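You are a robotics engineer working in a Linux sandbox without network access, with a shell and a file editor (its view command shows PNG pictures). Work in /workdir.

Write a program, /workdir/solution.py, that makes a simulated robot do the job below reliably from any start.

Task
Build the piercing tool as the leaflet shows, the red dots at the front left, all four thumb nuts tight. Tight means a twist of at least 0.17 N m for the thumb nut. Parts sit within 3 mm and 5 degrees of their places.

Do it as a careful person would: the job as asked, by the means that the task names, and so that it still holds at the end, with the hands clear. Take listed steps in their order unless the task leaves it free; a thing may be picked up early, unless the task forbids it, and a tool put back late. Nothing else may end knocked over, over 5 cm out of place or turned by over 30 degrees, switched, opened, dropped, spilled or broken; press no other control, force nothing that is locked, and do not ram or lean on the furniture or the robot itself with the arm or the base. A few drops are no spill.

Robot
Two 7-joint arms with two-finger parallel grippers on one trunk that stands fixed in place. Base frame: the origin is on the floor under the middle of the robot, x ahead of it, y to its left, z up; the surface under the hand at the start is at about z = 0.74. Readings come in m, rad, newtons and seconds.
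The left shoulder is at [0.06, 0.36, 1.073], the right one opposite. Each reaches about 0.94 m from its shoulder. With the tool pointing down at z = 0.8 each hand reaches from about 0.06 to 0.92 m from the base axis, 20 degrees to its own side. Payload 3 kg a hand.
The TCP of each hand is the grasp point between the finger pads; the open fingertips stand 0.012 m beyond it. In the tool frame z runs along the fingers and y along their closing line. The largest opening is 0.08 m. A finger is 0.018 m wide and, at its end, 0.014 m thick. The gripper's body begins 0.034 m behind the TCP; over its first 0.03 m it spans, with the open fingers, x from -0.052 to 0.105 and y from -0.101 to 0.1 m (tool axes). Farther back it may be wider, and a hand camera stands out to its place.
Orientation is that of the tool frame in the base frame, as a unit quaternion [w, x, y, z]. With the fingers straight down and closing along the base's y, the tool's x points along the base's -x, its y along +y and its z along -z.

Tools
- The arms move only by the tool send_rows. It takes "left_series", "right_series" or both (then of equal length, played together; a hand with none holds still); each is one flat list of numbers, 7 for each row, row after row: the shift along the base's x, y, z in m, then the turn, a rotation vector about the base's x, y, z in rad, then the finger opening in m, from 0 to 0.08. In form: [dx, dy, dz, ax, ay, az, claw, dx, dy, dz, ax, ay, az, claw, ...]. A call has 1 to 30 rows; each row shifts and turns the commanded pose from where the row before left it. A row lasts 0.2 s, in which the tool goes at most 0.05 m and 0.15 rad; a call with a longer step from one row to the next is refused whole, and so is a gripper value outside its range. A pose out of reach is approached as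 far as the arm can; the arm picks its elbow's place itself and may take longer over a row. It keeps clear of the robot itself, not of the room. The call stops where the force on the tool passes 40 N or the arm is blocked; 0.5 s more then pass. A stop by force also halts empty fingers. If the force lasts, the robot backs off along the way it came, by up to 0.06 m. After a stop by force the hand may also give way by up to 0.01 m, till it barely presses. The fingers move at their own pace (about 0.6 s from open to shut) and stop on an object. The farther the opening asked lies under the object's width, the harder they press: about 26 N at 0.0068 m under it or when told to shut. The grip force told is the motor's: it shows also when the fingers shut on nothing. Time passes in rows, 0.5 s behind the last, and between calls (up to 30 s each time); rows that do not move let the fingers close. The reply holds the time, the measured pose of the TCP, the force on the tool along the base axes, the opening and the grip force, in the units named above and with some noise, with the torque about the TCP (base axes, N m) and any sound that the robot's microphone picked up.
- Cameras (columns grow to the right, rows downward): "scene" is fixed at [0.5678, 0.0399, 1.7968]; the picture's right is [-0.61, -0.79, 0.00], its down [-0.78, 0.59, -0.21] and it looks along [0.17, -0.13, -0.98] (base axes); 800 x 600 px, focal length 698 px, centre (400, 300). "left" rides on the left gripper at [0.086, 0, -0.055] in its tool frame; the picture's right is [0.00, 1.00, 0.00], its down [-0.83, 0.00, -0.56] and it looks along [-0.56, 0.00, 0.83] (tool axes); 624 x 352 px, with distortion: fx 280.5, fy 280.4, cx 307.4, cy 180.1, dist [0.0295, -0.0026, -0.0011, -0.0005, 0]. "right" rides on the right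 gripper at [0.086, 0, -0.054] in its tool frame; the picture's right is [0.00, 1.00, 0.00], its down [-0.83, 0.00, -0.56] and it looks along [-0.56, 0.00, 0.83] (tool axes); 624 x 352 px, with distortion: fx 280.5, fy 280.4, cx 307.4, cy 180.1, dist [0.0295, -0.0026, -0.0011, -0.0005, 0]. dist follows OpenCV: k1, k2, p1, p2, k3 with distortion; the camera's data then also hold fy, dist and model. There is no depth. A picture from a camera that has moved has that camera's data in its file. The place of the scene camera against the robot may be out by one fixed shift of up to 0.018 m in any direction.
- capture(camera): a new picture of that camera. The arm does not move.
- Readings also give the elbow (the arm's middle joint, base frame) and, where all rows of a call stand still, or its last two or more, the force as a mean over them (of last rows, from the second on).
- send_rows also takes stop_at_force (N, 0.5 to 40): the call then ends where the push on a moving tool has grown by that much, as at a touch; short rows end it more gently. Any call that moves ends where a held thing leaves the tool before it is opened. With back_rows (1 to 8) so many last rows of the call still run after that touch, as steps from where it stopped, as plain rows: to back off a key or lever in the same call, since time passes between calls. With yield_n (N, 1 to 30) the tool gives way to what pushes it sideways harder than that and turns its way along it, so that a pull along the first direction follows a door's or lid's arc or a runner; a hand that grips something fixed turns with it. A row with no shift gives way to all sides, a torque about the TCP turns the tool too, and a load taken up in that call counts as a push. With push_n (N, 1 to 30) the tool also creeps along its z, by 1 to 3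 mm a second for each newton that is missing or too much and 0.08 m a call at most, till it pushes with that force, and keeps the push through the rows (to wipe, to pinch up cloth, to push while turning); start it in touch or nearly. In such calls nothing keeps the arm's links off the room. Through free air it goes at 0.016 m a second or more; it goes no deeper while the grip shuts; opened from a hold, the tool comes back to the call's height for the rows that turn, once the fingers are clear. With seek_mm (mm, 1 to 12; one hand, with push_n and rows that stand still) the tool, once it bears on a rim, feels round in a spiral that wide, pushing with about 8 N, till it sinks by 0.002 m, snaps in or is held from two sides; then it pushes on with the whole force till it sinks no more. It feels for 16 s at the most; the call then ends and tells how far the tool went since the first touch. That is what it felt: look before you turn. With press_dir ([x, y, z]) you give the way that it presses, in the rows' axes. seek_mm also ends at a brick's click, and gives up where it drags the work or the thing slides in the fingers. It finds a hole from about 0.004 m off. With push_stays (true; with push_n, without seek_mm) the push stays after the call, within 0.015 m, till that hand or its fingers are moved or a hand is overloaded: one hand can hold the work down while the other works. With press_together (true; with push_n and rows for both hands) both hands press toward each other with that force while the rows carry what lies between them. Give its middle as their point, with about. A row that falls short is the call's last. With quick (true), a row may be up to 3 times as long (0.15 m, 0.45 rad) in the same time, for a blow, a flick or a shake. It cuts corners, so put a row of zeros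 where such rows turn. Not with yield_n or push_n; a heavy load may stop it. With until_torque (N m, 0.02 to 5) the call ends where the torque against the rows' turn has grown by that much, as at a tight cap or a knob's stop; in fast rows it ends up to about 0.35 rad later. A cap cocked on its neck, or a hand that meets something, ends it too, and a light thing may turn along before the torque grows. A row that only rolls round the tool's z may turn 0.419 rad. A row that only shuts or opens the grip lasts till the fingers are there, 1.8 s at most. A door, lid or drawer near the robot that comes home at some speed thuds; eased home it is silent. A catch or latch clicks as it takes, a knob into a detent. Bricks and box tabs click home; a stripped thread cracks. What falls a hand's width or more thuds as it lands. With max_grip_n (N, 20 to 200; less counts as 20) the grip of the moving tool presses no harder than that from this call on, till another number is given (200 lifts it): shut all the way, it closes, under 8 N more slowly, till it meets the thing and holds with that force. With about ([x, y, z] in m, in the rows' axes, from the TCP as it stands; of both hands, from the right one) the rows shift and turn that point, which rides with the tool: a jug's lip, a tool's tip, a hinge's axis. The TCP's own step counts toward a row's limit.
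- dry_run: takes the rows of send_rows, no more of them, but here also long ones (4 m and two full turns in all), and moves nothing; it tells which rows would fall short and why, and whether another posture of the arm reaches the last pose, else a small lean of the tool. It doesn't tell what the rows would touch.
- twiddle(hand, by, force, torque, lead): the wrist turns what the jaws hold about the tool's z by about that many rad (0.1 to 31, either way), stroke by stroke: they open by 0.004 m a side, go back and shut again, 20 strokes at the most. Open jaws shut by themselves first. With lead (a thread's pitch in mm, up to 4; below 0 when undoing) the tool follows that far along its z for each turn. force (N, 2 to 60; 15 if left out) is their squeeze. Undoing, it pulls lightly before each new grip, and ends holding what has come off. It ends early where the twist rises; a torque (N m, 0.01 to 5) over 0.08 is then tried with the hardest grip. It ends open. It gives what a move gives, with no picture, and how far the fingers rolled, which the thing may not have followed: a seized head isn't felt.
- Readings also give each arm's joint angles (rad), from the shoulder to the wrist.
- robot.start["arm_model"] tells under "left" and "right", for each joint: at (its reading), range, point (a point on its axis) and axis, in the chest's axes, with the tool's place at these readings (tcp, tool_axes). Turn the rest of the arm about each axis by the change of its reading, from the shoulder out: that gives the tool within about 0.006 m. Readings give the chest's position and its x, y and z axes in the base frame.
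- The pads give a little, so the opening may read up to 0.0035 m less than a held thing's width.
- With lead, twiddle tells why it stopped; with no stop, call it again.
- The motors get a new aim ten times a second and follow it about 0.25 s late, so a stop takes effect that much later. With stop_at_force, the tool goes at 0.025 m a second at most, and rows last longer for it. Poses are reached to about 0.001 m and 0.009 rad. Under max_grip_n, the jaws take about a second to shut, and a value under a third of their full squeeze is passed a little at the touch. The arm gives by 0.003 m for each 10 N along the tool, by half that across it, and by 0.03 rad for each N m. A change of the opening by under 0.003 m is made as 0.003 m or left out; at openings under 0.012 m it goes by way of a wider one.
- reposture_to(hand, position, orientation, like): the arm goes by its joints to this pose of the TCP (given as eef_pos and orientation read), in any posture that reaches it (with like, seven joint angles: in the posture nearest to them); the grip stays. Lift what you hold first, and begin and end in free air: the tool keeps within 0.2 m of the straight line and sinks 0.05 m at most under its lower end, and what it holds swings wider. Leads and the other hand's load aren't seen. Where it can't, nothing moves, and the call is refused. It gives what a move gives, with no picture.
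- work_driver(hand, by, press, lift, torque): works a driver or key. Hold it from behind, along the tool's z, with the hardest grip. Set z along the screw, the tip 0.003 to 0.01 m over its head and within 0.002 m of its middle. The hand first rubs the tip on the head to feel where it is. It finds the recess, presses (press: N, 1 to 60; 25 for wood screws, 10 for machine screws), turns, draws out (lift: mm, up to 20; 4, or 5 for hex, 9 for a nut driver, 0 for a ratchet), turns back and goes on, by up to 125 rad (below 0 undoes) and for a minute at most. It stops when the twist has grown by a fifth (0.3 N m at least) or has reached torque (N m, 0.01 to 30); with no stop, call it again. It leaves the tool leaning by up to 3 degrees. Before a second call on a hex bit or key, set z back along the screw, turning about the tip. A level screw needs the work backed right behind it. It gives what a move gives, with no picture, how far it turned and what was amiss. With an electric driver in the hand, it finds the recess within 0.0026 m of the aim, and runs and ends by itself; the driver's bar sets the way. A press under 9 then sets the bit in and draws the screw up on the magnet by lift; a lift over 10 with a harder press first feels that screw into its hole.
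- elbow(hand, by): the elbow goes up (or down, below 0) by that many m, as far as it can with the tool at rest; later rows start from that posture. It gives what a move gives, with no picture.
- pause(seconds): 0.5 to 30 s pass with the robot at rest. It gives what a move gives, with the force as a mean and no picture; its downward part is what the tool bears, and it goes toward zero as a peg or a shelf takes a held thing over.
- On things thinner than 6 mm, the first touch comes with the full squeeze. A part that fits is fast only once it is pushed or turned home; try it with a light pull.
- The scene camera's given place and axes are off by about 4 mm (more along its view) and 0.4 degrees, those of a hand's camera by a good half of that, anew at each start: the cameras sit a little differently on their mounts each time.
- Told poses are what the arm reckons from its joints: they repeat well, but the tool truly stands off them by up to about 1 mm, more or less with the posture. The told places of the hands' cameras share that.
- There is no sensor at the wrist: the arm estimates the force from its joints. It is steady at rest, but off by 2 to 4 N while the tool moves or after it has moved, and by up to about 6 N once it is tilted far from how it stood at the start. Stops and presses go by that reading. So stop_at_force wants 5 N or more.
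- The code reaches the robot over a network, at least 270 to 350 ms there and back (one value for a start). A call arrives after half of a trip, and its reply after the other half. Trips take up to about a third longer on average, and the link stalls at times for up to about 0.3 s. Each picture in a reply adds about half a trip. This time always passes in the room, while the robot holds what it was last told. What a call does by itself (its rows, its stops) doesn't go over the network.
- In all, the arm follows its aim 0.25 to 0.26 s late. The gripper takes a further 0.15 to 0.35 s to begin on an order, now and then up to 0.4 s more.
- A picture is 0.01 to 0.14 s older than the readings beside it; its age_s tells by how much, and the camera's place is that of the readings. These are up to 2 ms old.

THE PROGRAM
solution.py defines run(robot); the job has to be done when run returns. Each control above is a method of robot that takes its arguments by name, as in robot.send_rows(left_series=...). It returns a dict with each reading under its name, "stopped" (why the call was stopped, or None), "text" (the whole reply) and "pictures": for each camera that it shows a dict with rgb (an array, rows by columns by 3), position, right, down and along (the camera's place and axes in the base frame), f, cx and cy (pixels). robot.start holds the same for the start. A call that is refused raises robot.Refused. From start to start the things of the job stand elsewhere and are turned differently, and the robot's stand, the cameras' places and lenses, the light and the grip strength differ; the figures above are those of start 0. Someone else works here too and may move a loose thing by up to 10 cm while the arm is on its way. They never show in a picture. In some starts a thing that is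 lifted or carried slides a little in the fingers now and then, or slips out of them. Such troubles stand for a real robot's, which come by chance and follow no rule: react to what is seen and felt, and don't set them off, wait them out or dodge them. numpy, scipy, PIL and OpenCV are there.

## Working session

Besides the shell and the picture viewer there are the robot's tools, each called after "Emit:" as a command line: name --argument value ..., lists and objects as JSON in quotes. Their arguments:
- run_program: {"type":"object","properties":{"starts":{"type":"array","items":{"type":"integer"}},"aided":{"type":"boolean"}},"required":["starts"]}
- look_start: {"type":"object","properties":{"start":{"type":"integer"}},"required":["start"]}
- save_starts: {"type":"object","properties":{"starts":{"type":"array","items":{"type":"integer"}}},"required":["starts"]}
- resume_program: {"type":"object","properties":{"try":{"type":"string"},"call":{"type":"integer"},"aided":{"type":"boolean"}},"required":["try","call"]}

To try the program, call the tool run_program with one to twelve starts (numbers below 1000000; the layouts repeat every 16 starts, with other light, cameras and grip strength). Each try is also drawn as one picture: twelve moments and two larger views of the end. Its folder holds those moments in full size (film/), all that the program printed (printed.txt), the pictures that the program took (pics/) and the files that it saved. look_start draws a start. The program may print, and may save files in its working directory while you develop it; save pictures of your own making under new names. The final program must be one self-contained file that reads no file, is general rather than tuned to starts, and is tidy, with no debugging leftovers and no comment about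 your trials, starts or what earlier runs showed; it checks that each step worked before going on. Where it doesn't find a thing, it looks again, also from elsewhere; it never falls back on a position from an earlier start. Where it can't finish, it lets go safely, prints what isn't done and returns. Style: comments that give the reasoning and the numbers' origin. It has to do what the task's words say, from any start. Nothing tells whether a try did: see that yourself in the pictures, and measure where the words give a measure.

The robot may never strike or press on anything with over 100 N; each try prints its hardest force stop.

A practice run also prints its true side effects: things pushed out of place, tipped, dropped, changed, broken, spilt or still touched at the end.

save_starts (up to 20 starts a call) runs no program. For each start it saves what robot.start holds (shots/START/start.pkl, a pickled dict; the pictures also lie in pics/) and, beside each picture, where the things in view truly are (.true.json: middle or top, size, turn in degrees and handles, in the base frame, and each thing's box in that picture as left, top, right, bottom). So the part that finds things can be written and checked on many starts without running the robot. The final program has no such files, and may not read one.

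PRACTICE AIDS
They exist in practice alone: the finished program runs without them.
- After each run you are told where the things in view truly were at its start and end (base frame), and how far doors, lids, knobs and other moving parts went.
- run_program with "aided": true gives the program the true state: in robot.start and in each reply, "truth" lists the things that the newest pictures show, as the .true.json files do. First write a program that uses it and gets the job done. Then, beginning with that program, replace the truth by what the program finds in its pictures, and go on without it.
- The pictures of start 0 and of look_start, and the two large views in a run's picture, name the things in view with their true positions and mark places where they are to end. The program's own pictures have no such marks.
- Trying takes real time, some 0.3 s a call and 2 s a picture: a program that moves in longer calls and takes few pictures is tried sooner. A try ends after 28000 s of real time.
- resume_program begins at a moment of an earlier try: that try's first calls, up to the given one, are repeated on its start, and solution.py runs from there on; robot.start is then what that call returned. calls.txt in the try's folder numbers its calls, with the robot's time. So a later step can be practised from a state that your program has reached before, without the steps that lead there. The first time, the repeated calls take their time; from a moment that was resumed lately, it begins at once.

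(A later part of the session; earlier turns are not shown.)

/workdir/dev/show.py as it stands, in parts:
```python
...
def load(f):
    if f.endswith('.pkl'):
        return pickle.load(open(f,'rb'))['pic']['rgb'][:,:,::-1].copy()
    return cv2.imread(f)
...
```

```bash
cd /workdir && cat src/50_bench.py
```

```text
# ---------------------------------------------------------------- the bench

class Bench:
    """The things on the table and the two arms that move among them."""

    # Camera places (x, y, z) with yaw and tilt in degrees. They show each spot from three sides
    # or more, and their spread of yaws lays bare how the camera sits on the hand.
    LOOKOUTS = {
        "right": [(580, -110, 1030, 0, 10), (690, 20, 1010, -55, 10), (760, -260, 1010, -75, 10),
                  (740, -460, 1010, -90, 10), (580, -520, 1030, 0, 10), (580, -330, 1030, 0, 10),
                  (760, -620, 1020, 80, 10), (760, -390, 1010, 90, 10), (760, -450, 1030, 160, 15),
                  (870, -200, 1040, 170, 22)],
        "left": [(580, 330, 1030, 0, 10), (580, 160, 1030, 0, 10), (590, -10, 1030, 0, 10),
                 (695, -15, 1010, 50, 10), (750, 170, 1010, 65, 10), (750, 460, 1010, -95, 10),
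                 (760, 270, 1010, -95, 10), (760, 300, 1030, -170, 15), (870, 130, 1040, -185, 22)],
    }
    CAMERA = np.array([86.0, 0.0, -55.0])  # in the tool frame

    def __init__(self, robot):
        link = Link(robot)
        self.left, self.right = Arm(link, "left"), Arm(link, "right")
        self.mounts = [self.left.mount, self.right.mount]
        self.bolster = Part(BOLSTER)  # its shape grows with all that is built in
        self.parts = []  # what is known to stand on the table, or is in a hand
        self.missing = [self.bolster] + [Part(shape) for kind in KINDS for shape in kind]
        self.strays = set()  # what has been lost from sight, and may have turned over since
        self.overview = []  # the views of the last look round
        self.first_views, self.first_places = [], []  # how it all was before anything was moved
        # Each look round is taken from other places: a shift, and a turn in degrees.
        self.detours = itertools.cycle([((0, 0, 0), 0), ((-20, 45, -25), 18),
                                        ((-20, -45, -25), -18)])

    def loose(self, *shapes):
        return [part for part in self.parts if part.shape in shapes]

    def needed(self, shape):
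        if not self.loose(shape):
            raise Setback(f"the {shape.name} has not been found")
        return self.loose(shape)

    def clearance(self, arm, pose, opening, ignore=()):
        """The least gap in mm between the arm at a pose, with its load, and anything else."""
        cloud = np.vstack([np.zeros((1, 3))] + [
            part.skin for part in self.parts
            if part is not arm.load and part not in ignore
            and norm(part.middle - pose[:3, 3]) < part.shape.radius + 300])
        gaps = [carry(pose, HAND_CORNERS)[:, 2].min() - TABLE]
        # A steeply leaning hand brings the wrist low, whose flanks are known less well, and the
        # robot may swing its elbow aside. So wrist and forearm then get a wider berth.
        berth = 15 * (-pose[2, 2] < np.cos(43 * DEG))
        forearm = arm.forearm(pose)
        if forearm[2, 3] < 950:  # nothing stands above 875 mm
            gaps.append(distance_to(FOREARM, carry(inverse(forearm), cloud)).min() - 3 * berth)
            gaps.append(carry(forearm, FOREARM_CORNERS)[:, 2].min() - TABLE)
        local = carry(inverse(pose), cloud)
        for solids in (finger_solids(opening), [*PALM, *grown(WRIST, berth)]):
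            solids = np.array(solids)
            middles, halves = solids[:, :3], solids[:, 3:6] + 15
            near = local[((local > (middles - halves).min(0))
                          & (local < (middles + halves).max(0))).all(1)]
            gaps.append(distance_to(solids, near).min(initial=15))
        return min(gaps)

    def load_clearance(self, arm, pose):
        if not arm.load:
            return 50.0
        at = pose @ arm.grip
        # Someone may have moved a low part into the way; most are 14 mm high or less.
        gaps = [carry(at, np.vstack(arm.load.shape.hulls))[:, 2].min() - TABLE - 14]
        for part in self.parts:
            if part is not arm.load and norm(part.middle - at[:3, 3]) < part.shape.radius + 130:
                local = carry(inverse(at), part.skin)
                gaps.append(distance_to(arm.load.shape.solids, local).min())
        return min(gaps)

    def park(self, arm):
        """Draw an arm back behind the table's edge, out of the other's way and light."""
        rest = frame((400, 450 * arm.sign, 1050), tool_axes(0))
        if norm(arm.aim[:3, 3] - rest[:3, 3]) > 20:
            arm.move(shifted(arm.aim, UP * max(0, 950 - arm.aim[2, 3])), rest, step=48)
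        arm.relax()

    def travel(self, arm, goal, opening=None):
        """Go up, across at the least height that leaves 12 mm to everything, and down."""
        self.park(self.right if arm is self.left else self.left)
        sweep = (arm.width if arm.load else 0, max(arm.width, opening or 0))
        # An empty hand would pass over a spring that someone has moved. A load is kept low, where
        # a fall does it less harm.
        lowest = goal[2, 3] if arm.load else max(goal[2, 3], TABLE + SPRING.height + 22)
        for level in np.arange(lowest, 1100, 10):
            start, end = (shifted(at, UP * max(0, level - at[2, 3])) for at in (arm.aim, goal))
            if all(self.load_clearance(arm, pose) > 12 and self.clearance(arm, pose, sweep) > 12
                   for pose in [end, start] + arm.between(start, end, 15)):
                break
        # Separate calls keep the corners sharp.
        stopped = level - arm.aim[2, 3] > 2 and arm.move(start, step=25)
        stopped = stopped or arm.move(end, opening=opening, step=25 if arm.load else 45)
        miss = inverse(end) @ arm.pose
        if norm(miss[:3, 3]) > 1.5 or norm(turn_vector(miss[:3, :3])) > 0.015:
            arm.aim = arm.pose
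        if not stopped and not np.allclose(arm.aim, goal):
            stopped = arm.move(goal, step=12, stop_at_force=15)
        if stopped or norm(arm.pose[:3, 3] - goal[:3, 3]) > 5:
            arm.aim = arm.pose
            raise Setback(f"the {arm.side} arm did not get to its goal ({stopped})")

    def look_round(self):
        views = []
        shift, spin = next(self.detours)
        for arm in (self.right, self.left):
            for x, y, z, yaw, tilt in self.LOOKOUTS[arm.side]:
                axes = tool_axes((yaw + spin) * DEG, tilt * DEG)
                pose = frame(np.add((x, y, z), shift) - axes @ self.CAMERA, axes)
                if arm.spare_reach(pose) > 5:
                    self.travel(arm, pose, opening=80)
                    views.append(arm.look())
        return views

    def relocate(self, part, views, roughly=False):
        """Correct a part's place by new pictures; False if it does not show near there.

        A thing that was pulled or has rolled is known only roughly: to 10 mm and 15 degrees.
        """
        others, bed = [other for other in self.parts if other is not part], part.bed
        spins = (0, -6, 6, -12, 12, -18, 18) if roughly else (0,)
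        # A plate's long sides match wherever it lies along them.
        slides = (0,) if part.shape.round else (0, -8, 8, -16, 16)
        poses = [bed @ flat(x, 0, 0, spin * DEG) @ inverse(bed) @ part.pose
                 for x, spin in itertools.product(slides, spins)]
        # A far-reaching fit may catch on a shadow's edge, so the near one is always tried too.
        fits = [one for far in [(), (16, 12)][:1 + roughly]
                for one in trial_fits(part.shape, poses, views, others, far)]
        # Of fits that are about as good, the one that moves it least is right.
        edges, paint, trial = max(
            fits, key=lambda one: one[0] - norm(one[2].middle - part.middle) / 300)
        # Dark parts in the hand's shadow have faint edges, and steel mirrors other colours.
        if edges > 0.45 or (part.shape.round and edges > 0.2 and edges + paint / 2 > 0.5):
            part.pose = trial.pose
            return True
        return False

    def find_bolster(self, views):
        """Its many edges also show how the cameras sit, which the small parts then need."""
        rest = BOLSTER.resting(0)
        for place in itertools.islice(proposals(BOLSTER, rest, views, []), 3):
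            trial = Part(self.bolster.shape, place @ rest)
            errors = [mount.error for mount in self.mounts]
            fit([trial], views, mounts=self.mounts, reaches=(12, 9, 6, 4, 3, 2))
            slid = [trial.pose @ flat(x, 0, 0) for x in range(-32, 33, 8)]
            trial = trial_fits(trial.shape, slid, views, [])[0][2]
            fit([trial], views, mounts=self.mounts)
            if support(trial, views)[0] > 0.5:
                self.bolster.pose = trial.pose
                return self.note_found([self.bolster])
            for mount, error in zip(self.mounts, errors):
                mount.error = error
        raise Setback("the bolster is not to be seen")

    def note_found(self, parts):
        self.parts += parts
        self.missing = [part for part in self.missing if part not in parts]

    def note_lost(self, part):
        self.parts.remove(part)
        self.missing.append(part)
        self.strays.add(part)

    def check(self, arm, part, roughly=False):
        """Look at a part from where the hand is, and correct its place."""
        if not self.relocate(part, [arm.look()], roughly):
            raise Setback(f"the {part.name} does not show where it should be")

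    def rests(self, wanted):
        """How and on what the wanted parts may be resting: as laid out, or as they fell."""
        shape = wanted[0].shape
        rests = [(0, STAND_FLOOR, stand) for stand in self.loose(STAND) if shape in PUNCHES]
        last_seen = [part.middle for part in wanted if part.pose is not None]
        if not last_seen:
            return rests or [(0, TABLE, None)]
        bases = [(TABLE, None)] + [
            (TABLE + deck, part) for part in self.parts for deck in part.shape.decks
            if floor_plan([part])(np.array(last_seen)).min() < 40]
        return rests + [(tilt, *base) for base in bases for tilt in shape.tilts]

    def is_clutter(self, trial, edges):
        """Whether a sighting showed nearly as well at first, when no part was there."""
        if not self.first_views or floor_plan(self.first_places)(trial.middle) < 10:
            return False
        before = trial_fits(trial.shape, [trial.pose], self.first_views, self.first_places)
        return edges - before[0][0] < 0.2

    def take_stock(self, views):
        """Check what is known, and search for the rest."""
        for part in list(self.parts):
            # Seen from all round, an upright part bears out half of its edges or more.
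            if not (self.relocate(part, views) and support(part, views, self.parts)[0] > 0.52
                    and (part.tumbled or dot_shows(part, views))):
                self.note_lost(part)
        if self.bolster in self.missing:
            self.find_bolster(views)
        for kind in KINDS:
            if wanted := [part for part in self.missing if part.shape in kind]:
                rests = self.rests(wanted)
                self.note_found(search(wanted, views, self.parts, rests, self.is_clutter))
        fit(self.parts, views, mounts=self.mounts, reaches=(3, 2, 1.5, 1.5))

    def survey(self):
        """Look the table over, and again from other places while something is missing."""
        for _ in range(3):
            self.overview = self.look_round()
            self.take_stock(self.overview)
            if not self.missing:
                break
        else:
            print("not to be seen: " + ", ".join(part.name for part in self.missing))
        if not self.first_views and not self.missing:
            self.first_views = self.overview
            self.first_places = [Part(part.shape, part.pose) for part in self.parts]
```

```bash
cd /workdir && head -5 runs/073_start174/calls.txt | cut -c1-220 && ls runs/073_start174/pics | head -8 && cat runs/073_start174/pics/$(ls runs/073_start174/pics | grep json | sed -n 5p) && cat dev/lib.py
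```

```text
1 2.1 s send_rows
2 3.9 s send_rows
3 4.2 s capture
4 6.9 s send_rows
5 7.2 s capture
000_left.json
000_left.png
000_right.json
000_right.png
000_scene.json
000_scene.png
003_right.json
003_right.png
{"position": [0.6896, 0.02, 1.0103], "right": [0.8197, 0.5727, 0.0036], "down": [0.5222, -0.7499, 0.4061], "along": [0.2353, -0.3311, -0.9138], "f": 280.5, "cx": 307.4, "cy": 180.1, "fy": 280.4, "dist": [0.0295, -0.0026, -0.0011, -0.0005, 0], "model": "radial", "age_s": 0.023}import glob,pickle,time,sys,os
exec(''.join(open(f).read() for f in sorted(glob.glob('/workdir/src/*.py'))))
exec(open('/workdir/dev/t_common.py').read().replace('\ndev_install()\n','\n'))
def draw(v,parts,others=None,sc=2,reach=2,crop=None):
    im=cv2.resize((v.image*255).astype(np.uint8)[...,::-1],None,fx=sc,fy=sc,interpolation=cv2.INTER_CUBIC)
    box=[]
    for p in parts:
        pts,tr,n,off,ok=v.match(p,others or parts,reach); ok=ok>GRAIN
        if not len(pts): continue
        uv=v.project(pts); box.append(uv)
        for q,o,k in zip(uv,off,ok):
            cv2.circle(im,tuple(np.round((q+0.5)*sc-0.5).astype(int)),1 if sc>2 else 0,(0,255,0) if k and abs(o)<0.7 else (255,0,255),-1)
    if crop and box:
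        b=np.vstack(box); a=np.clip((b.min(0)-crop)*sc,0,None).astype(int); e=((b.max(0)+crop)*sc).astype(int); im=im[a[1]:e[1],a[0]:e[0]]
    return np.ascontiguousarray(im[::-1,::-1])
def sheet(ims,fn='/workdir/v/a.png',W=1900):
    rows=[];cur=[];w=0
    for im in ims:
        im=im[:,:W]
        if w+im.shape[1]>W and cur: rows.append(cur);cur=[];w=0
        cur.append(im);w+=im.shape[1]
    rows.append(cur); out=[]; W=max(sum(i.shape[1] for i in r) for r in rows)
    for r in rows:
        H=max(i.shape[0] for i in r); o=np.zeros((H,W,3),np.uint8); x=0
        for i in r: o[:i.shape[0],x:x+i.shape[1]]=i; x+=i.shape[1]
        out.append(o)
    cv2.imwrite(fn,np.vstack(out))
class FakeRobot:
    class Refused(Exception): pass
    def __init__(s): s.start=pickle.load(open('/workdir/shots/0/start.pkl','rb'))
def load_look(f,M=None):
    d=pickle.load(open(f,'rb')); job=Assembler(FakeRobot()); dev_load(job,d['state']); arm=getattr(job,d['side'])
    v=View(d['pic'],M[d['side']] if M else arm.mount,d['tool'],d['width']); v.d=d; v.n=d['n']; v.job=job; v.arm=arm; v.parts=job.parts
    q=Rotation.from_matrix(d['tool'][:3,:3]).as_quat()
    arm.link.readings={**arm.link.readings,d['side']+'_eef_pos':d['tool'][:3,3]/1000,d['side']+'_orientation':[q[3],*q[:3]],d['side']+'_gripper_width':d['width']/1000}
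    arm.aim=arm.pose
    if arm.load: arm.load.pose=d['tool']@arm.grip
    return v
def load_looks(run,lo=0,hi=10**9,M=None):
    return [load_look(f,M) for f in sorted(glob.glob(f'/workdir/runs/{run}/look_*.pkl')) if lo<=int(f[-8:-4])<=hi]
```

```bash
cd /workdir && python3 - <<'E'
import json,glob
fs=sorted(glob.glob('runs/073_start174/pics/*.json'))
for f in fs:
    n=int(f.split('/')[-1].split('_')[0])
    if 270<n<440:
        d=json.load(open(f)); print(f.split('/')[-1][:-5],[round(1000*x) for x in d['position']],end=' | ')
E
echo; sed -n '1,200p' src/30_vision.py
```

```text
275_left [625, 58, 923] | 279_right [753, -197, 924] | 288_right [721, -206, 924] | 292_left [907, 19, 923] | 301_left [883, 29, 924] | 306_right [823, -424, 839] | 316_right [769, -424, 821] | 323_right [770, -424, 852] | 328_right [949, -245, 879] | 341_right [893, -255, 884] | 346_right [831, -333, 860] | 354_right [706, -96, 909] | 360_right [708, -96, 879] | 365_left [650, 183, 845] | 374_left [676, 79, 865] | 394_left [676, 82, 867] | 416_left [742, 229, 845] | 425_left [677, 56, 862] | 434_left [676, 56, 866] | 
# ---------------------------------------------------------------- pictures

class Mount:
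    """How a hand camera truly sits, relative to its told place and axes."""

    # The task puts the error at some 2 to 3 mm and a quarter of a degree.
    SPREAD = np.array([3, 3, 3, 0.006, 0.006, 0.006])

    def __init__(self):
        self.error = np.zeros(6)


# Colours as logs of red over green, of blue over green and of brightness, each less the table's
# in the same picture, which takes out light and colour cast. Ranges as measured on the parts.
COLOURS = {
    "blue": ((-0.60, 0.22, -9), (-0.08, 0.70, 9)),
    "brass": ((0.05, -1.20, -9), (0.45, -0.36, 9)),
    "wood": ((0.22, -0.38, -9), (0.45, -0.15, 9)),
    "steel": ((0.045, -0.06, -0.7), (0.16, 0.12, 9)),
    "black": ((0.02, -0.02, -9), (0.18, 0.16, -0.3)),
    "red": ((0.45, -0.80, -9), (9, 0.60, 9)),
}
# The stretch of the table between its front edge and the leaflet, as far as the arms reach.
AREA_LOW, AREA_HIGH = np.array([540.0, -680.0]), np.array([1000.0, 440.0])


def area_grid(step, z):
    x, y = np.meshgrid(*map(np.arange, AREA_LOW, AREA_HIGH, (step, step)), indexing="ij")
    return np.stack([x, y, np.full(x.shape, z)], -1)


def floor_plan(parts):
    """A function that tells how far points lie from the nearest of the parts, seen from above."""
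    free = np.ones(np.flip(AREA_HIGH - AREA_LOW).astype(int), np.uint8)
    for part in parts:
        corners = carry(part.pose, np.vstack(part.shape.hulls))[:, :2] - AREA_LOW
        cv2.fillConvexPoly(free, cv2.convexHull(corners.round().astype(np.int32)), 0)
    distances = cv2.distanceTransform(free, cv2.DIST_L2, 5)

    def distance(points):
        at = (points[..., :2] - AREA_LOW).astype(int).clip(0, np.flip(free.shape) - 1)
        return distances[at[..., 1], at[..., 0]]
    return distance


class View:
    """A picture with all that is needed to lay shapes into it."""

    def __init__(self, picture, mount, tool, opening):
        axes = np.column_stack([picture["right"], picture["down"], picture["along"]])
        self.told = frame(1000 * np.asarray(picture["position"]), turn(turn_vector(axes)))
        self.focal = np.array([picture["f"], picture.get("fy", picture["f"])])
        self.centre = np.array([picture["cx"], picture["cy"]])
        self.distortion = picture.get("dist", np.zeros(5))
        self.mount, self.tool = mount, tool
        self.fingers = [carry(tool, hull_of(solid)) for solid in finger_solids(opening)]
        self.image = cv2.GaussianBlur(picture["rgb"].astype(np.float32) / 255, (0, 0), 0.6)
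        self.tints = None

    @property
    def pose(self):
        return self.told @ frame(self.mount.error[:3], turn(self.mount.error[3:]))

    def project(self, points):
        local = carry(inverse(self.pose), points)
        depth = local[..., 2].clip(1e-3)
        x, y = (local[..., 0] / depth).clip(-2, 2), (local[..., 1] / depth).clip(-2, 2)
        k1, k2, p1, p2, k3 = self.distortion
        square = x * x + y * y
        gain = 1 + square * (k1 + square * (k2 + square * k3))
        bent = np.stack([x * gain + 2 * p1 * x * y + p2 * (square + 2 * x * x),
                         y * gain + 2 * p2 * x * y + p1 * (square + 2 * y * y)], -1)
        return bent * self.focal + self.centre

    def shows(self, points, others=(), blots=()):
        """Which points are in the picture, and behind neither a finger nor one of the others.

        Blots are parts whose whole image is left out, whatever lies before or behind.
        """
        clear = np.zeros(self.image.shape[:2], np.uint8)
        clear[3:-3, 3:-3] = 1
        for hull in self.fingers + [carry(p.pose, hull) for p in blots for hull in p.shape.hulls]:
            hull = hull[carry(inverse(self.pose), hull)[:, 2] > 10]
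            if len(hull):
                pixels = self.project(hull).round().astype(np.int32)
                cv2.fillConvexPoly(clear, cv2.convexHull(pixels), 0)
        pixels = self.project(points).round().astype(int).clip(0, np.flip(clear.shape) - 1)
        shown, eye = clear[pixels[..., 1], pixels[..., 0]] > 0, self.pose[:3, 3]
        if others and shown.any():
            middle = points[shown].mean(0)
            ray, spread = unit(middle - eye), norm(points[shown] - middle).max()
            for other in others:
                if norm(np.cross(other.middle - eye, ray)) < other.shape.radius + spread:
                    local = inverse(other.pose)
                    shown[shown] = ~hidden_by(other.shape.solids, carry(local, points[shown]),
                                              carry(local, eye), 0.8)
        return shown

    @staticmethod
    def sample(image, pixels):
        pixels = np.atleast_3d(pixels.T).T.astype(np.float32)
        return cv2.remap(image, pixels[..., 0], pixels[..., 1], cv2.INTER_LINEAR)

    def brightness(self, points):
        return self.sample(self.image, self.project(points)).mean(-1)

    def has_colour(self, colour, points):
        if self.tints is None:
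            red, green, blue = cv2.split(np.log(cv2.GaussianBlur(self.image, (0, 0), 0.7) + 0.02))
            tints = cv2.merge([red - green, blue - green, green])
            grid = area_grid(6, TABLE)
            table = self.sample(tints, self.project(grid))[self.shows(grid)]
            # Shadows outnumber highlights, so the lit table lies above the median brightness.
            self.tints = tints - np.float32([*np.median(table[:, :2], 0),
                                             np.percentile(table[:, 2], 70)])
        low, high = COLOURS[colour]
        tints = self.sample(self.tints, self.project(points)).reshape(points.shape)
        return ((tints > low) & (tints < high)).all(-1)

    def match(self, part, others, reach):
        """Look across each visible edge of a part, up to reach pixels off, for the picture's edge.

        Returns the points, their trust, the unit normals in the picture, and the offsets in
        pixels and the contrasts of what was found along these.
        """
        edges = part.shape.edges(carry(inverse(part.pose), self.pose[:3, 3]))
        points = carry(part.pose, edges[:, :3])
        shown = self.shows(points, [other for other in others if other is not part])
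        points, edges = points[shown], edges[shown]
        tangents, trust = edges[:, 3:6] @ part.pose[:3, :3].T, edges[:, 6]
        if not len(points):
            return points, trust, np.zeros((0, 2)), np.zeros(0), np.zeros(0)
        pixels = self.project(points)
        ahead = unit(self.project(points + 0.1 * tangents) - pixels)
        normals = ahead[:, ::-1] * (1, -1)
        offsets = np.arange(-reach - 1, reach + 1.01, 0.5)
        line = pixels[:, None] + normals[:, None] * offsets[:, None]
        before, on, after = (self.sample(self.image, line + k * ahead[:, None]) for k in (-1, 0, 1))
        profile = (before + on + after) / 3
        across = norm(profile[:, 2:] - profile[:, :-2])
        # What changes along the edge as well is grain, wear or some other edge that crosses it.
        strength = across - 0.5 * norm(after - before)[:, 1:-1] / 2
        peaks = (across[:, 1:-1] >= across[:, :-2]) & (across[:, 1:-1] > across[:, 2:])
        nearness = np.exp(-0.5 * (offsets[2:-2] / (0.6 * reach)) ** 2)
        best = np.argmax(peaks * strength[:, 1:-1] * nearness, 1)
        rows = np.arange(len(points))
        low, top, high = (across[rows, best + k] for k in range(3))
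        fine = 0.25 * (low - high) / np.minimum(low - 2 * top + high, -1e-9)
        contrasts = peaks[rows, best] * strength[rows, best + 1]
        return points, trust, normals, offsets[best + 2] + fine.clip(-0.25, 0.25), contrasts


GRAIN = 0.012  # contrast from one pixel to the next that a picture's grain seldom passes
# How far a fit may take a part from where it is expected: shifts in mm, then turns in rad.
ON_TABLE = np.array([20, 20, 1e-3, 1e-5, 1e-5, 0.3])
ASKEW = np.array([20, 20, 10, 0.2, 0.2, 0.3])


def fit(parts, views, others=(), spread=ON_TABLE, axes=np.eye(3), mounts=(),
        reaches=(5, 3, 2, 1.5)):
    """Move the parts, and the cameras' mounts if given, until their edges lie on the pictures'.

    Gauss-Newton with Cauchy weights; each round looks for the edges anew and less far off.
    The spread holds along the given axes.
    """
    unknowns = list(parts) + list(mounts)
    spreads = np.concatenate([spread] * len(parts) + [Mount.SPREAD] * len(mounts))
    gone = np.concatenate([np.zeros(6 * len(parts))] + [mount.error for mount in mounts])
    scene = list(dict.fromkeys([*parts, *others]))
    for reach in reaches:
        slopes, misses, weights = [], [], []
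        for view, part in itertools.product(views, parts):
            points, trust, normals, offsets, contrasts = view.match(part, scene, reach)
            camera = view.pose
            local = carry(inverse(camera), points)
            pull = np.column_stack([normals, -(normals * local[:, :2]).sum(1) / local[:, 2]])
            pull *= view.focal[0] / local[:, 2:]  # pixels for each mm that the point moves
            slope = np.zeros((len(points), len(unknowns), 6))
            if view.mount in mounts:
                slope[:, unknowns.index(view.mount)] = -np.hstack([pull, np.cross(local, pull)])
            pull = pull @ camera[:3, :3].T
            slope[:, unknowns.index(part)] = np.hstack(
                [pull @ axes, np.cross(points - part.middle, pull) @ axes])
            slopes.append(slope.reshape(len(points), len(gone)))
            misses.append(offsets)
            weights.append(trust * (contrasts / GRAIN / 3 - 0.2).clip(0, 1))
        slope, miss, weight = np.vstack(slopes) * spreads, np.hstack(misses), np.hstack(weights)
        step = np.zeros(len(gone))
        for scale in np.geomspace(reach / 2, reach / 4, 6):
            weighted = slope.T * weight / (1 + ((miss - slope @ step) / scale) ** 2)
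            step = np.linalg.solve(weighted @ slope + np.eye(len(gone)),
                                   weighted @ miss - gone / spreads)
        step *= spreads
        gone += step
        for unknown, change in zip(unknowns, step.reshape(-1, 6)):
            if unknown in mounts:
                unknown.error = unknown.error + change
            else:
                turned = pivoted(unknown.pose, unknown.middle, axes @ change[3:])
                unknown.pose = shifted(turned, axes @ change[:3])
```

```bash
cd /workdir && python3 - <<'E'
import json,glob
fs=sorted(glob.glob('runs/073_start174/pics/*.json'))
for f in fs:
    n=int(f.split('/')[-1].split('_')[0])
    if 440<n<680:
        d=json.load(open(f)); print(f.split('/')[-1][:-5],[round(1000*x) for x in d['position']],end=' | ')
E
echo; sed -n '200,420p' src/30_vision.py
```

```text
457_left [556, 115, 844] | 465_left [692, 33, 862] | 487_left [692, 32, 865] | 511_left [542, 58, 838] | 519_left [676, 107, 888] | 525_left [675, 106, 874] | 530_left [590, 187, 839] | 534_left [520, 90, 878] | 550_right [581, -109, 1030] | 553_right [691, 19, 1010] | 555_right [761, -261, 1009] | 558_right [739, -461, 1010] | 561_right [581, -520, 1029] | 563_right [581, -330, 1029] | 565_right [761, -620, 1019] | 567_right [760, -389, 1009] | 570_right [760, -450, 1030] | 574_right [870, -200, 1041] | 578_left [581, 331, 1028] | 580_left [582, 160, 1028] | 583_left [592, -9, 1030] | 585_left [694, -13, 1009] | 587_left [749, 172, 1009] | 589_left [752, 458, 1010] | 592_left [762, 268, 1009] | 595_left [759, 298, 1029] | 598_left [869, 129, 1039] | 599_left [869, 129, 1039] | 602_left [623, -79, 922] | 606_right [768, -415, 852] | 618_right [708, -103, 898] | 624_right [708, -102, 896] | 628_right [583, -212, 839] | 636_right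 [774, -20, 888] | 644_right [774, -19, 903] | 676_right [775, -19, 902] | 
                unknown.pose = shifted(turned, axes @ change[:3])


def support(part, views, others=()):
    """The shares of a part's edges and of its colour that the pictures bear out."""
    others = [other for other in others if other is not part]
    borne, edges, paint = 0, 0, []
    for view in views:
        _, trust, _, offsets, contrasts = view.match(part, others, 2)
        borne += trust @ ((contrasts > GRAIN) & (np.abs(offsets) < 0.8))
        edges += trust.sum()
        # The top face has the truest colour, where the camera looks well onto it.
        towards = unit(carry(inverse(part.pose), view.pose[:3, 3]) - UP * part.shape.top)
        points = carry(part.pose, part.shape.paint if towards[2] > 0.4 else part.shape.core)
        paint.extend(view.has_colour(part.shape.colour, points)[view.shows(points, others)])
    return borne / (edges + 3), sum(paint) / (len(paint) + 2)


def proposals(shape, rest, views, known, ground=None):
    """Places, best first, where the views agree on a shape's colour in a level cut through it.

    Rest is its pose over the origin; ground is a known part that it may lie on.
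    """
    step, upright = 1.5 if shape.round else 3.0, rest[2, 2] > 0.99
    middle = shape.centre if shape.round else shape.solids[0, :3]
    level = carry(rest, UP * (shape.top - 0.6) if upright else middle)[2]
    grid = area_grid(step, level)
    shown = [view.shows(grid, blots=[part for part in known if part is not ground])
             for view in views]
    votes = sum(seen & view.has_colour(shape.colour, grid) for view, seen in zip(views, shown))
    evidence = votes / (sum(shown) + 0.3)

    span = np.arange(-shape.radius, shape.radius, 1.0)
    cut = np.array(list(itertools.product(span, span, [level])))
    local = carry(inverse(rest), cut)
    depth = distance_to(shape.solids[:len(shape.solids) if shape.round else 1], local)
    solid = distance_to(shape.holes, local) > 0.8 if upright and shape.holes else True
    inside, around = (cut[chosen][::max(1, chosen.sum() // 60) | 1, :2]
                      for chosen in ((depth < -0.5) & solid, abs(depth - 4) < 0.5))
    blur = int(shape.width / step) | 1
    cells = np.argwhere(cv2.blur(evidence, (blur, blur)) > 0.15)
    if ground:
        cells = cells[floor_plan([ground])(AREA_LOW + step * cells) < 2]
    yaws = np.arange(-180, 0, 3) if not shape.round else [0] if upright else np.arange(0, 360, 10)
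    scored = []
    for yaw in np.array(yaws) * DEG:
        def mean(points):
            at = cells[:, None] + (points @ turn(UP * yaw)[:2, :2].T / step).round().astype(int)
            at = at.clip(0, np.array(evidence.shape) - 1)
            return evidence[at[..., 0], at[..., 1]].mean(1)
        scored.append(np.column_stack([mean(inside) - 0.7 * mean(around), cells,
                                       np.full(len(cells), yaw)]))
    scored = np.vstack(scored)
    while len(scored) and scored[:, 0].max() > 0.15:
        best = scored[scored[:, 0].argmax()]
        yield flat(*(AREA_LOW + step * best[1:3]), 0, best[3])
        scored = scored[step * norm(scored[:, 1:3] - best[1:3]) > 0.8 * shape.width]


def dot_shows(part, views):
    """Whether a plate's red dot, if it has one, shows where its pose puts it."""
    if not part.shape.dot:
        return True
    dot = carry(part.pose, [part.shape.dot])
    votes = [view.has_colour("red", dot)[0] for view in views
             if view.shows(dot)[0] and unit(view.pose[:3, 3] - dot[0]) @ part.pose[:3, 2] > 0.2]
    return sum(votes) > 0.25 * len(votes)


def chamfer_is_up(button, views, others):
    """Whether a standing die button is upside down. The chamfer that belongs below makes that
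    end's outline fall 0.65 mm short of the full radius, as measured from the bore's middle."""
    radius, bore = button.shape.width / 2, button.shape.holes[0][3]
    steps, ring = np.arange(-2.4, 2.4, 0.1), np.array([along(angle) for angle in ALL_ROUND])
    middles = button.middle + [[(x, y, button.shape.height / 2)] for x in steps for y in steps]
    shortfalls, contrasts = [], []
    for view in views:
        outside, inside = (view.brightness(middles + (bore + by) * ring) for by in (0.6, -0.6))
        middle = middles[np.log((outside + 0.02) / (inside + 0.02)).mean(1).argmax(), 0]
        # Only the far rim stands out against the table. Pairs to both sides cancel a shift.
        away = heading(middle - view.pose[:3, 3])
        rays = np.array([along(away + side * angle * DEG)
                         for angle in range(30, 76, 5) for side in (-1, 1)])
        profile = view.brightness(middle + (radius + steps)[:, None, None] * rays)
        rise = (profile[8:] - profile[:-8]) * view.shows(middle + radius * rays, others)
        shortfalls.extend(-steps[rise.argmax(0) + 4].reshape(-1, 2).mean(1))
        contrasts.extend(rise.max(0).reshape(-1, 2).min(1).clip(1e-4))
    return np.average(shortfalls, weights=np.power(contrasts, 3)) > 0.3


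def trial_fits(shape, poses, views, known, far=(), spread=ON_TABLE):
    """(share of edges, share of colour, part) for a fit from each pose, best first."""
    trials = [Part(shape, pose) for pose in poses]
    views = [view for view in views if view.shows(trials[0].skin[::5]).any()] or views
    for trial in trials:
        fit([trial], views, known, spread, reaches=(*far, 7, 5, 3, 2, 1.5))
    return sorted(((*support(trial, views, known), trial) for trial in trials),
                  key=first, reverse=True)


def plate_fits(shape, place, rests, views, known, *leeway):
    """Colour tells a plate's place only roughly: first find its sides, then its ends."""
    sides = [place @ flat(0, y, 0) @ rest for y in (0, -8, 8) for rest in rests]
    pose = trial_fits(shape, sides, views, known, *leeway)[0][2].pose
    return [trial_fits(shape, [pose @ flat(x, 0, 0, spin) for x in range(-21, 22, 7)],
                       views, known, *leeway)[0] for spin in ((0, np.pi) if shape.dot else (0,))]


def leaning_fits(shape, place, rest, views, known):
    """Fits for a plate that leans on something. The five best views do for the rough work."""
    level = Part(shape, place @ rest)
    best = sorted(views, key=lambda view: (norm(view.pose[:3, 3] - level.middle)
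                                           / (view.shows(level.skin, known).sum() + 1)))[:5]
    rests = [shape.laid(turn((roll * DEG, pitch * DEG, 0)) @ rest[:3, :3], level.bed[2, 3])
             for roll, pitch in [(0, 5), (0, -5), (0, 14), (0, -14), (20, 0), (-20, 0)]]
    rough = plate_fits(shape, place, rests, best, known, (14, 10), ASKEW)
    fits = trial_fits(shape, [trial.pose for _, _, trial in rough], views, known, spread=ASKEW)
    # So free a fit has to be clearly better than a level one.
    return [(edges - 0.05, paint, trial) for edges, paint, trial in fits]


def sightings(wanted, views, known, tilt, base, ground):
    """(score, part) for whatever looks like one of the wanted parts at that tilt and height."""
    shapes = list(dict.fromkeys(part.shape for part in wanted))
    typical = shapes[len(shapes) // 2]
    lying = typical.round and np.sin(tilt) > 0.1
    places = proposals(typical, typical.resting(tilt, base), views, known, ground)
    for place, shape in itertools.product(
            itertools.islice(places, len(wanted) + (3 if typical.round else 1)), shapes):
        rest = shape.resting(tilt, base)
        if shape.round:
            fits = trial_fits(shape, [place @ flat(0, 0, 0, spin) @ rest
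                                      for spin in (ALL_ROUND[::6] if lying else [0])], views, known)
        else:
            fits = plate_fits(shape, place, [rest], views, known)
            if wanted[0].pose is not None and shape is not STAND:
                fits += leaning_fits(shape, place, rest, views, known)
        for edges, paint, trial in fits:
            # A lying part shows mostly its flanks, whose edges are faint.
            if (edges > (0.33 if lying else 0.45) and paint > 0.3 and trial.middle[0] > AREA_LOW[0]
                    and not any(part.overlaps(trial) for part in known)):
                if dot_shows(trial, views):
                    yield edges, trial
                elif trial.tumbled:
                    yield edges - 0.15, trial


def search(wanted, views, known, rests, is_clutter):
    """Give the wanted parts, which all look alike but for their size, the best places seen.

    Each of the rests is a tilt, a height and the known part that offers this height, if any.
    """
    found = []
    for edges, trial in (one for rest in rests for one in sightings(wanted, views, known, *rest)):
        found.append((edges, trial))
        if edges > 0.7 and not (trial.shape.round or trial.tumbled):
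            break  # a plate in a wrong pose does not get so far
    placed = []
    for edges, trial in sorted(found, key=first, reverse=True):
        free = [part for part in wanted if part.shape is trial.shape and part not in placed]
        if free and not (any(part.overlaps(trial) for part in placed) or is_clutter(trial, edges)):
            free[0].pose = trial.pose
            placed.append(free[0])
    return placed
```

```bash
cd /workdir && python3 - <<'E'
import cv2,numpy as np
ims=[cv2.resize(cv2.imread(f'runs/073_start174/pics/{n}_left.png'),None,fx=1.5,fy=1.5,interpolation=cv2.INTER_CUBIC)[::-1,::-1] for n in (530,534,585,602)]
cv2.imwrite('v/a.png',np.vstack([np.hstack(ims[:2]),np.hstack(ims[2:])]))
E
sed -n '526,550p;598,606p' runs/073_start174/calls.txt | tr '\n' ';'
```

```text
526 985.1 s capture;527 991.1 s send_rows;528 994.1 s send_rows;529 995.9 s send_rows;530 996.4 s capture;531 998.2 s send_rows;532 998.5 s capture;533 1000.3 s send_rows;534 1001.4 s send_rows;535 1001.7 s capture;536 1004.3 s send_rows;537 1004.7 s capture;538 1006.7 s send_rows;539 1007.1 s capture;540 1012.5 s send_rows;541 1012.9 s capture;542 1014.9 s send_rows;543 1015.2 s capture;544 1016.4 s send_rows;545 1019.5 s send_rows;546 1019.8 s capture;547 1021.0 s send_rows;548 1022.8 s send_rows;549 1023.2 s capture;550 1034.7 s capture;598 1129.0 s send_rows;599 1130.0 s send_rows;600 1138.5 s send_rows;601 1139.5 s send_rows;602 1148.1 s send_rows;603 1149.1 s send_rows;604 1157.5 s send_rows;605 1158.5 s send_rows;606 1166.8 s send_rows;
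```

View /workdir/v/a.png

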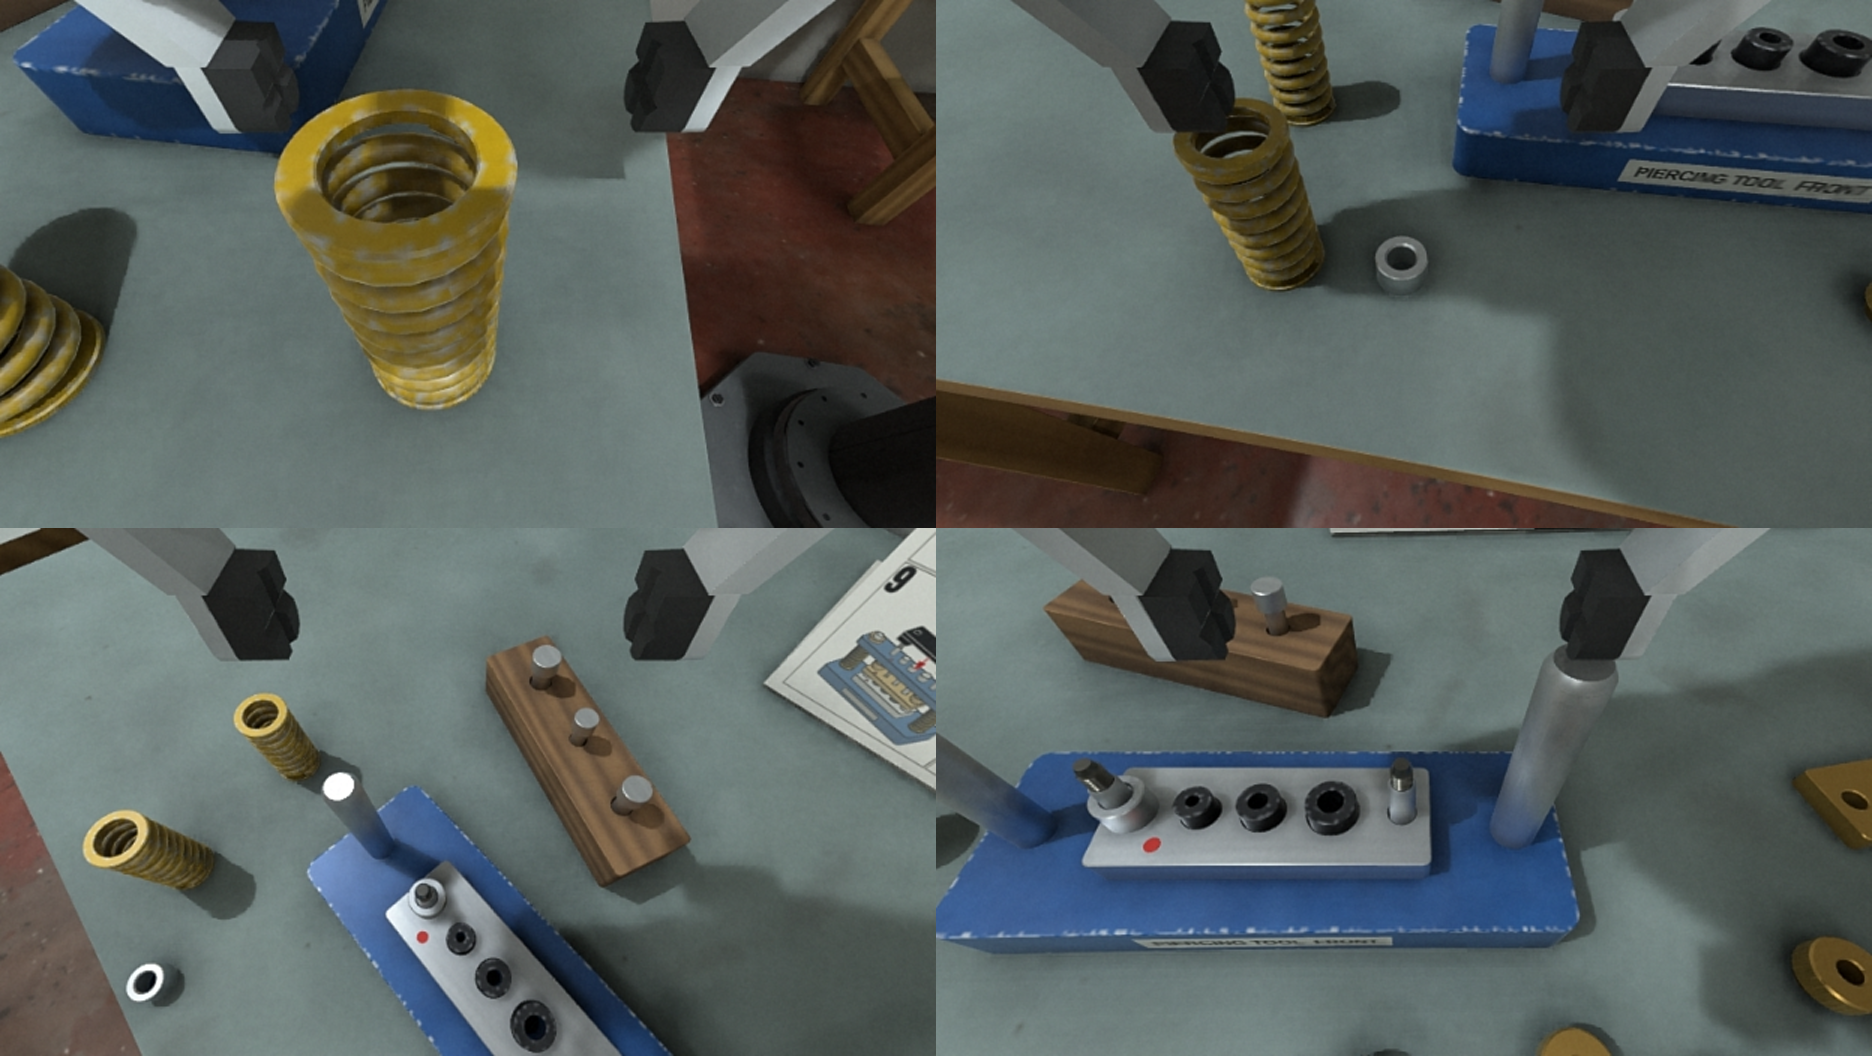

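```bash
cd /workdir && cat dev/t_common.py && ls runs | tail -40 | tr '\n' ' ' && nproc
```

```text
import pickle, time
np.set_printoptions(precision=2,suppress=True,linewidth=200)
DEV=dict(n=0,job=None,t=time.time(),STATE=None)
SH={s.name:s for s in [BOLSTER,DIE_PLATE,STRIPPER,HOLDER,BACKING,*BUTTONS,*PUNCHES,SPACER,NUT,SPRING,STAND]}
def dev_built(job):
    n=len(job.bolster.shape.solids)-len(BOLSTER.solids); k=0
    while n>0: n-=len(SEATS[k].shape.solids); k+=1
    return k
def dev_shape(k): return built_up(k)
def dev_state(job):
    ix=job.parts.index
    return pickle.dumps(dict(parts=[(p.name,p.pose) for p in job.parts],missing=[(p.name,p.pose) for p in job.missing],built=dev_built(job),site=job.site,drawn=job.stand_drawn,
        strays=[i for i,p in enumerate(job.parts+job.missing) if p in job.strays],first=[(p.name,p.pose) for p in job.first_places],
        arms=[(a.mount.error,ix(a.load) if a.load else None,a.grip,a.opening,a.origin) for a in (job.left,job.right)]))
def dev_load(job,state):
    d=pickle.loads(state)
    job.parts,job.missing=([Part(SH[n],T) for n,T in d[k]] for k in ('parts','missing'))
    job.bolster=[p for p in job.parts+job.missing if p.shape is BOLSTER][0]; job.bolster.shape=dev_shape(d['built'])
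    job.site,job.stand_drawn=d['site'],d['drawn']
    job.strays={(job.parts+job.missing)[i] for i in d.get('strays',[])}; job.first_places=[Part(SH[n],T) for n,T in d.get('first',[])]
    if job.site is not None: job.reserved=[Part(BOLSTER,job.site)]
    for a,(m,l,g,o,*lv) in zip((job.left,job.right),d['arms']):
        a.origin=lv[0] if lv and np.shape(lv[0])==(4,4) else np.eye(4); a.start_joints=[0.152,0.031,0.108,2.224,-0.005,0.887,0.262] if a is job.left else [0.248,-0.145,0.094,2.197,0.016,1.091,0.333]; a.mount.error=m; a.load=None if l is None else job.parts[l]; a.grip=g; a.opening=o
    return d['built']
def dev_install():
    f=open('trace.txt','w')
    def log(*a): print(*a,file=f,flush=True)
    DEV['log']=log
    init=Assembler.__init__
    def init2(self,robot): init(self,robot); DEV['job']=self
    Assembler.__init__=init2
    call=Link.call
    def call2(self,control,**a):
        if DEV['n']>DEV.get('max',2200): raise SystemExit('call limit')
        r=call(self,control,**a); DEV['n']+=1; DEV['last']=r; R=self.readings
        side='left' if ('left_series' in a or a.get('hand')=='left' or a.get('camera')=='left') else 'right'
        opts={k:v for k,v in a.items() if not k.endswith('series') and k not in('camera','hand')}
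        rows=np.reshape(a.get(side+'_series',np.zeros(7)),(-1,7))
        extra={k:v for k,v in r.items() if k not in ('text','pictures','taken','time_s','truth') and not k.startswith(('stop','left_','right_','chest','left joints','right joints'))}
        log(DEV['n'],R['time_s'],control,side[0],len(rows),rows[:,:3].sum(0)*1000,round(rows[-1,6]*1000,1),opts or '','->',np.array(R[side+'_eef_pos'])*1000,'F',R[side+'_wrist_force'],'w',round(R[side+'_gripper_width']*1000,1),R[side+'_grip_force'],'J',np.round(R[side+'_joint angles'],1),(r.get('stopped') or '')[:110],extra or '')
        s=r.get('stopped') or ''
        if s and not any(k in s for k in('as much as was asked','it sank','torque asked','held thing left')): print('STOP',DEV['n'],s[:110])
        return r
    Link.call=call2
    look=Arm.look
    def look2(self):
        v=look(self); r=DEV['last']; v.n=DEV['n']
        pickle.dump(dict(n=DEV['n'],side=self.side,pic=r['pictures'][self.side],truth=r.get('truth'),tool=self.pose,width=self.width,state=dev_state(DEV['job'])),open('look_%04d.pkl'%DEV['n'],'wb'))
        return v
    Arm.look=look2
    def wrap(name):
        fn=getattr(Assembler,name)
        def w(self,*a,**k):
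            log('#',name,[getattr(x,'name',None) or getattr(x,'side','') for x in a],'real',round(time.time()-DEV['t']))
            if name in('install','bring_bolster','bring_stand','tighten','press_home'): open('state_%04d.pkl'%DEV['n'],'wb').write(dev_state(self))
            g=a[0].grip if name=='measure_grip' else None
            r=fn(self,*a,**k)
            if name=='measure_grip': log('#   grip change',a[0].grip[:3,3]-g[:3,3],turn_vector(a[0].grip[:3,:3]@g[:3,:3].T)/DEG)
            if name=='shows_on': log('#   seen',r)
            if name=='choose': log('#   chose',r[0].side,r[1].middle,'tilt',round(norm(r[0].posture(r[2])[0])/DEG))
            return r
        setattr(Assembler,name,w)
    for n in 'survey take put_down measure_grip sight_tool shows_on choose install press_home tighten let_go bring_bolster bring_stand bring_plate pull_pillar free set_up rake drag check_ends'.split(): wrap(n)
    sup=support
    def sup2(part,views,others=()):
        r=sup(part,views,others)
        if len(views)==1: log('#   support',part.name,np.round(r,2),part.pose[:3,3])
        return r
    globals()['support']=sup2
    import builtins,traceback,sys
    def pr(*a,**k):
        e=sys.exc_info()[1]
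        if a and str(a[0]).startswith('setback'):
            a=(DEV['n'],*a)
            if e is not None and not isinstance(e,Setback): traceback.print_exc(file=sys.stdout)
        if not (a and str(a[0]).startswith('in place')): builtins.print(*a,**k)
    globals()['print']=pr
    sinit=Setback.__init__
    def s2(self,*a): sinit(self,*a); log('# SETBACK',*a)
    Setback.__init__=s2
dev_install()
068_start142 068_start143 068_start144 068_start145 068_start146 068_start147 069_start140 069_start141 069_start142 069_start145 069_start147 069_start148 069_start149 069_start150 070_start142 070_start151 070_start152 070_start153 070_start154 070_start155 070_start156 070_start157 070_start158 070_start159 071_start160 071_start161 071_start162 071_start163 071_start164 071_start165 072_start166 072_start167 072_start168 072_start169 072_start170 073_start171 073_start172 073_start173 073_start174 073_start175 2
```

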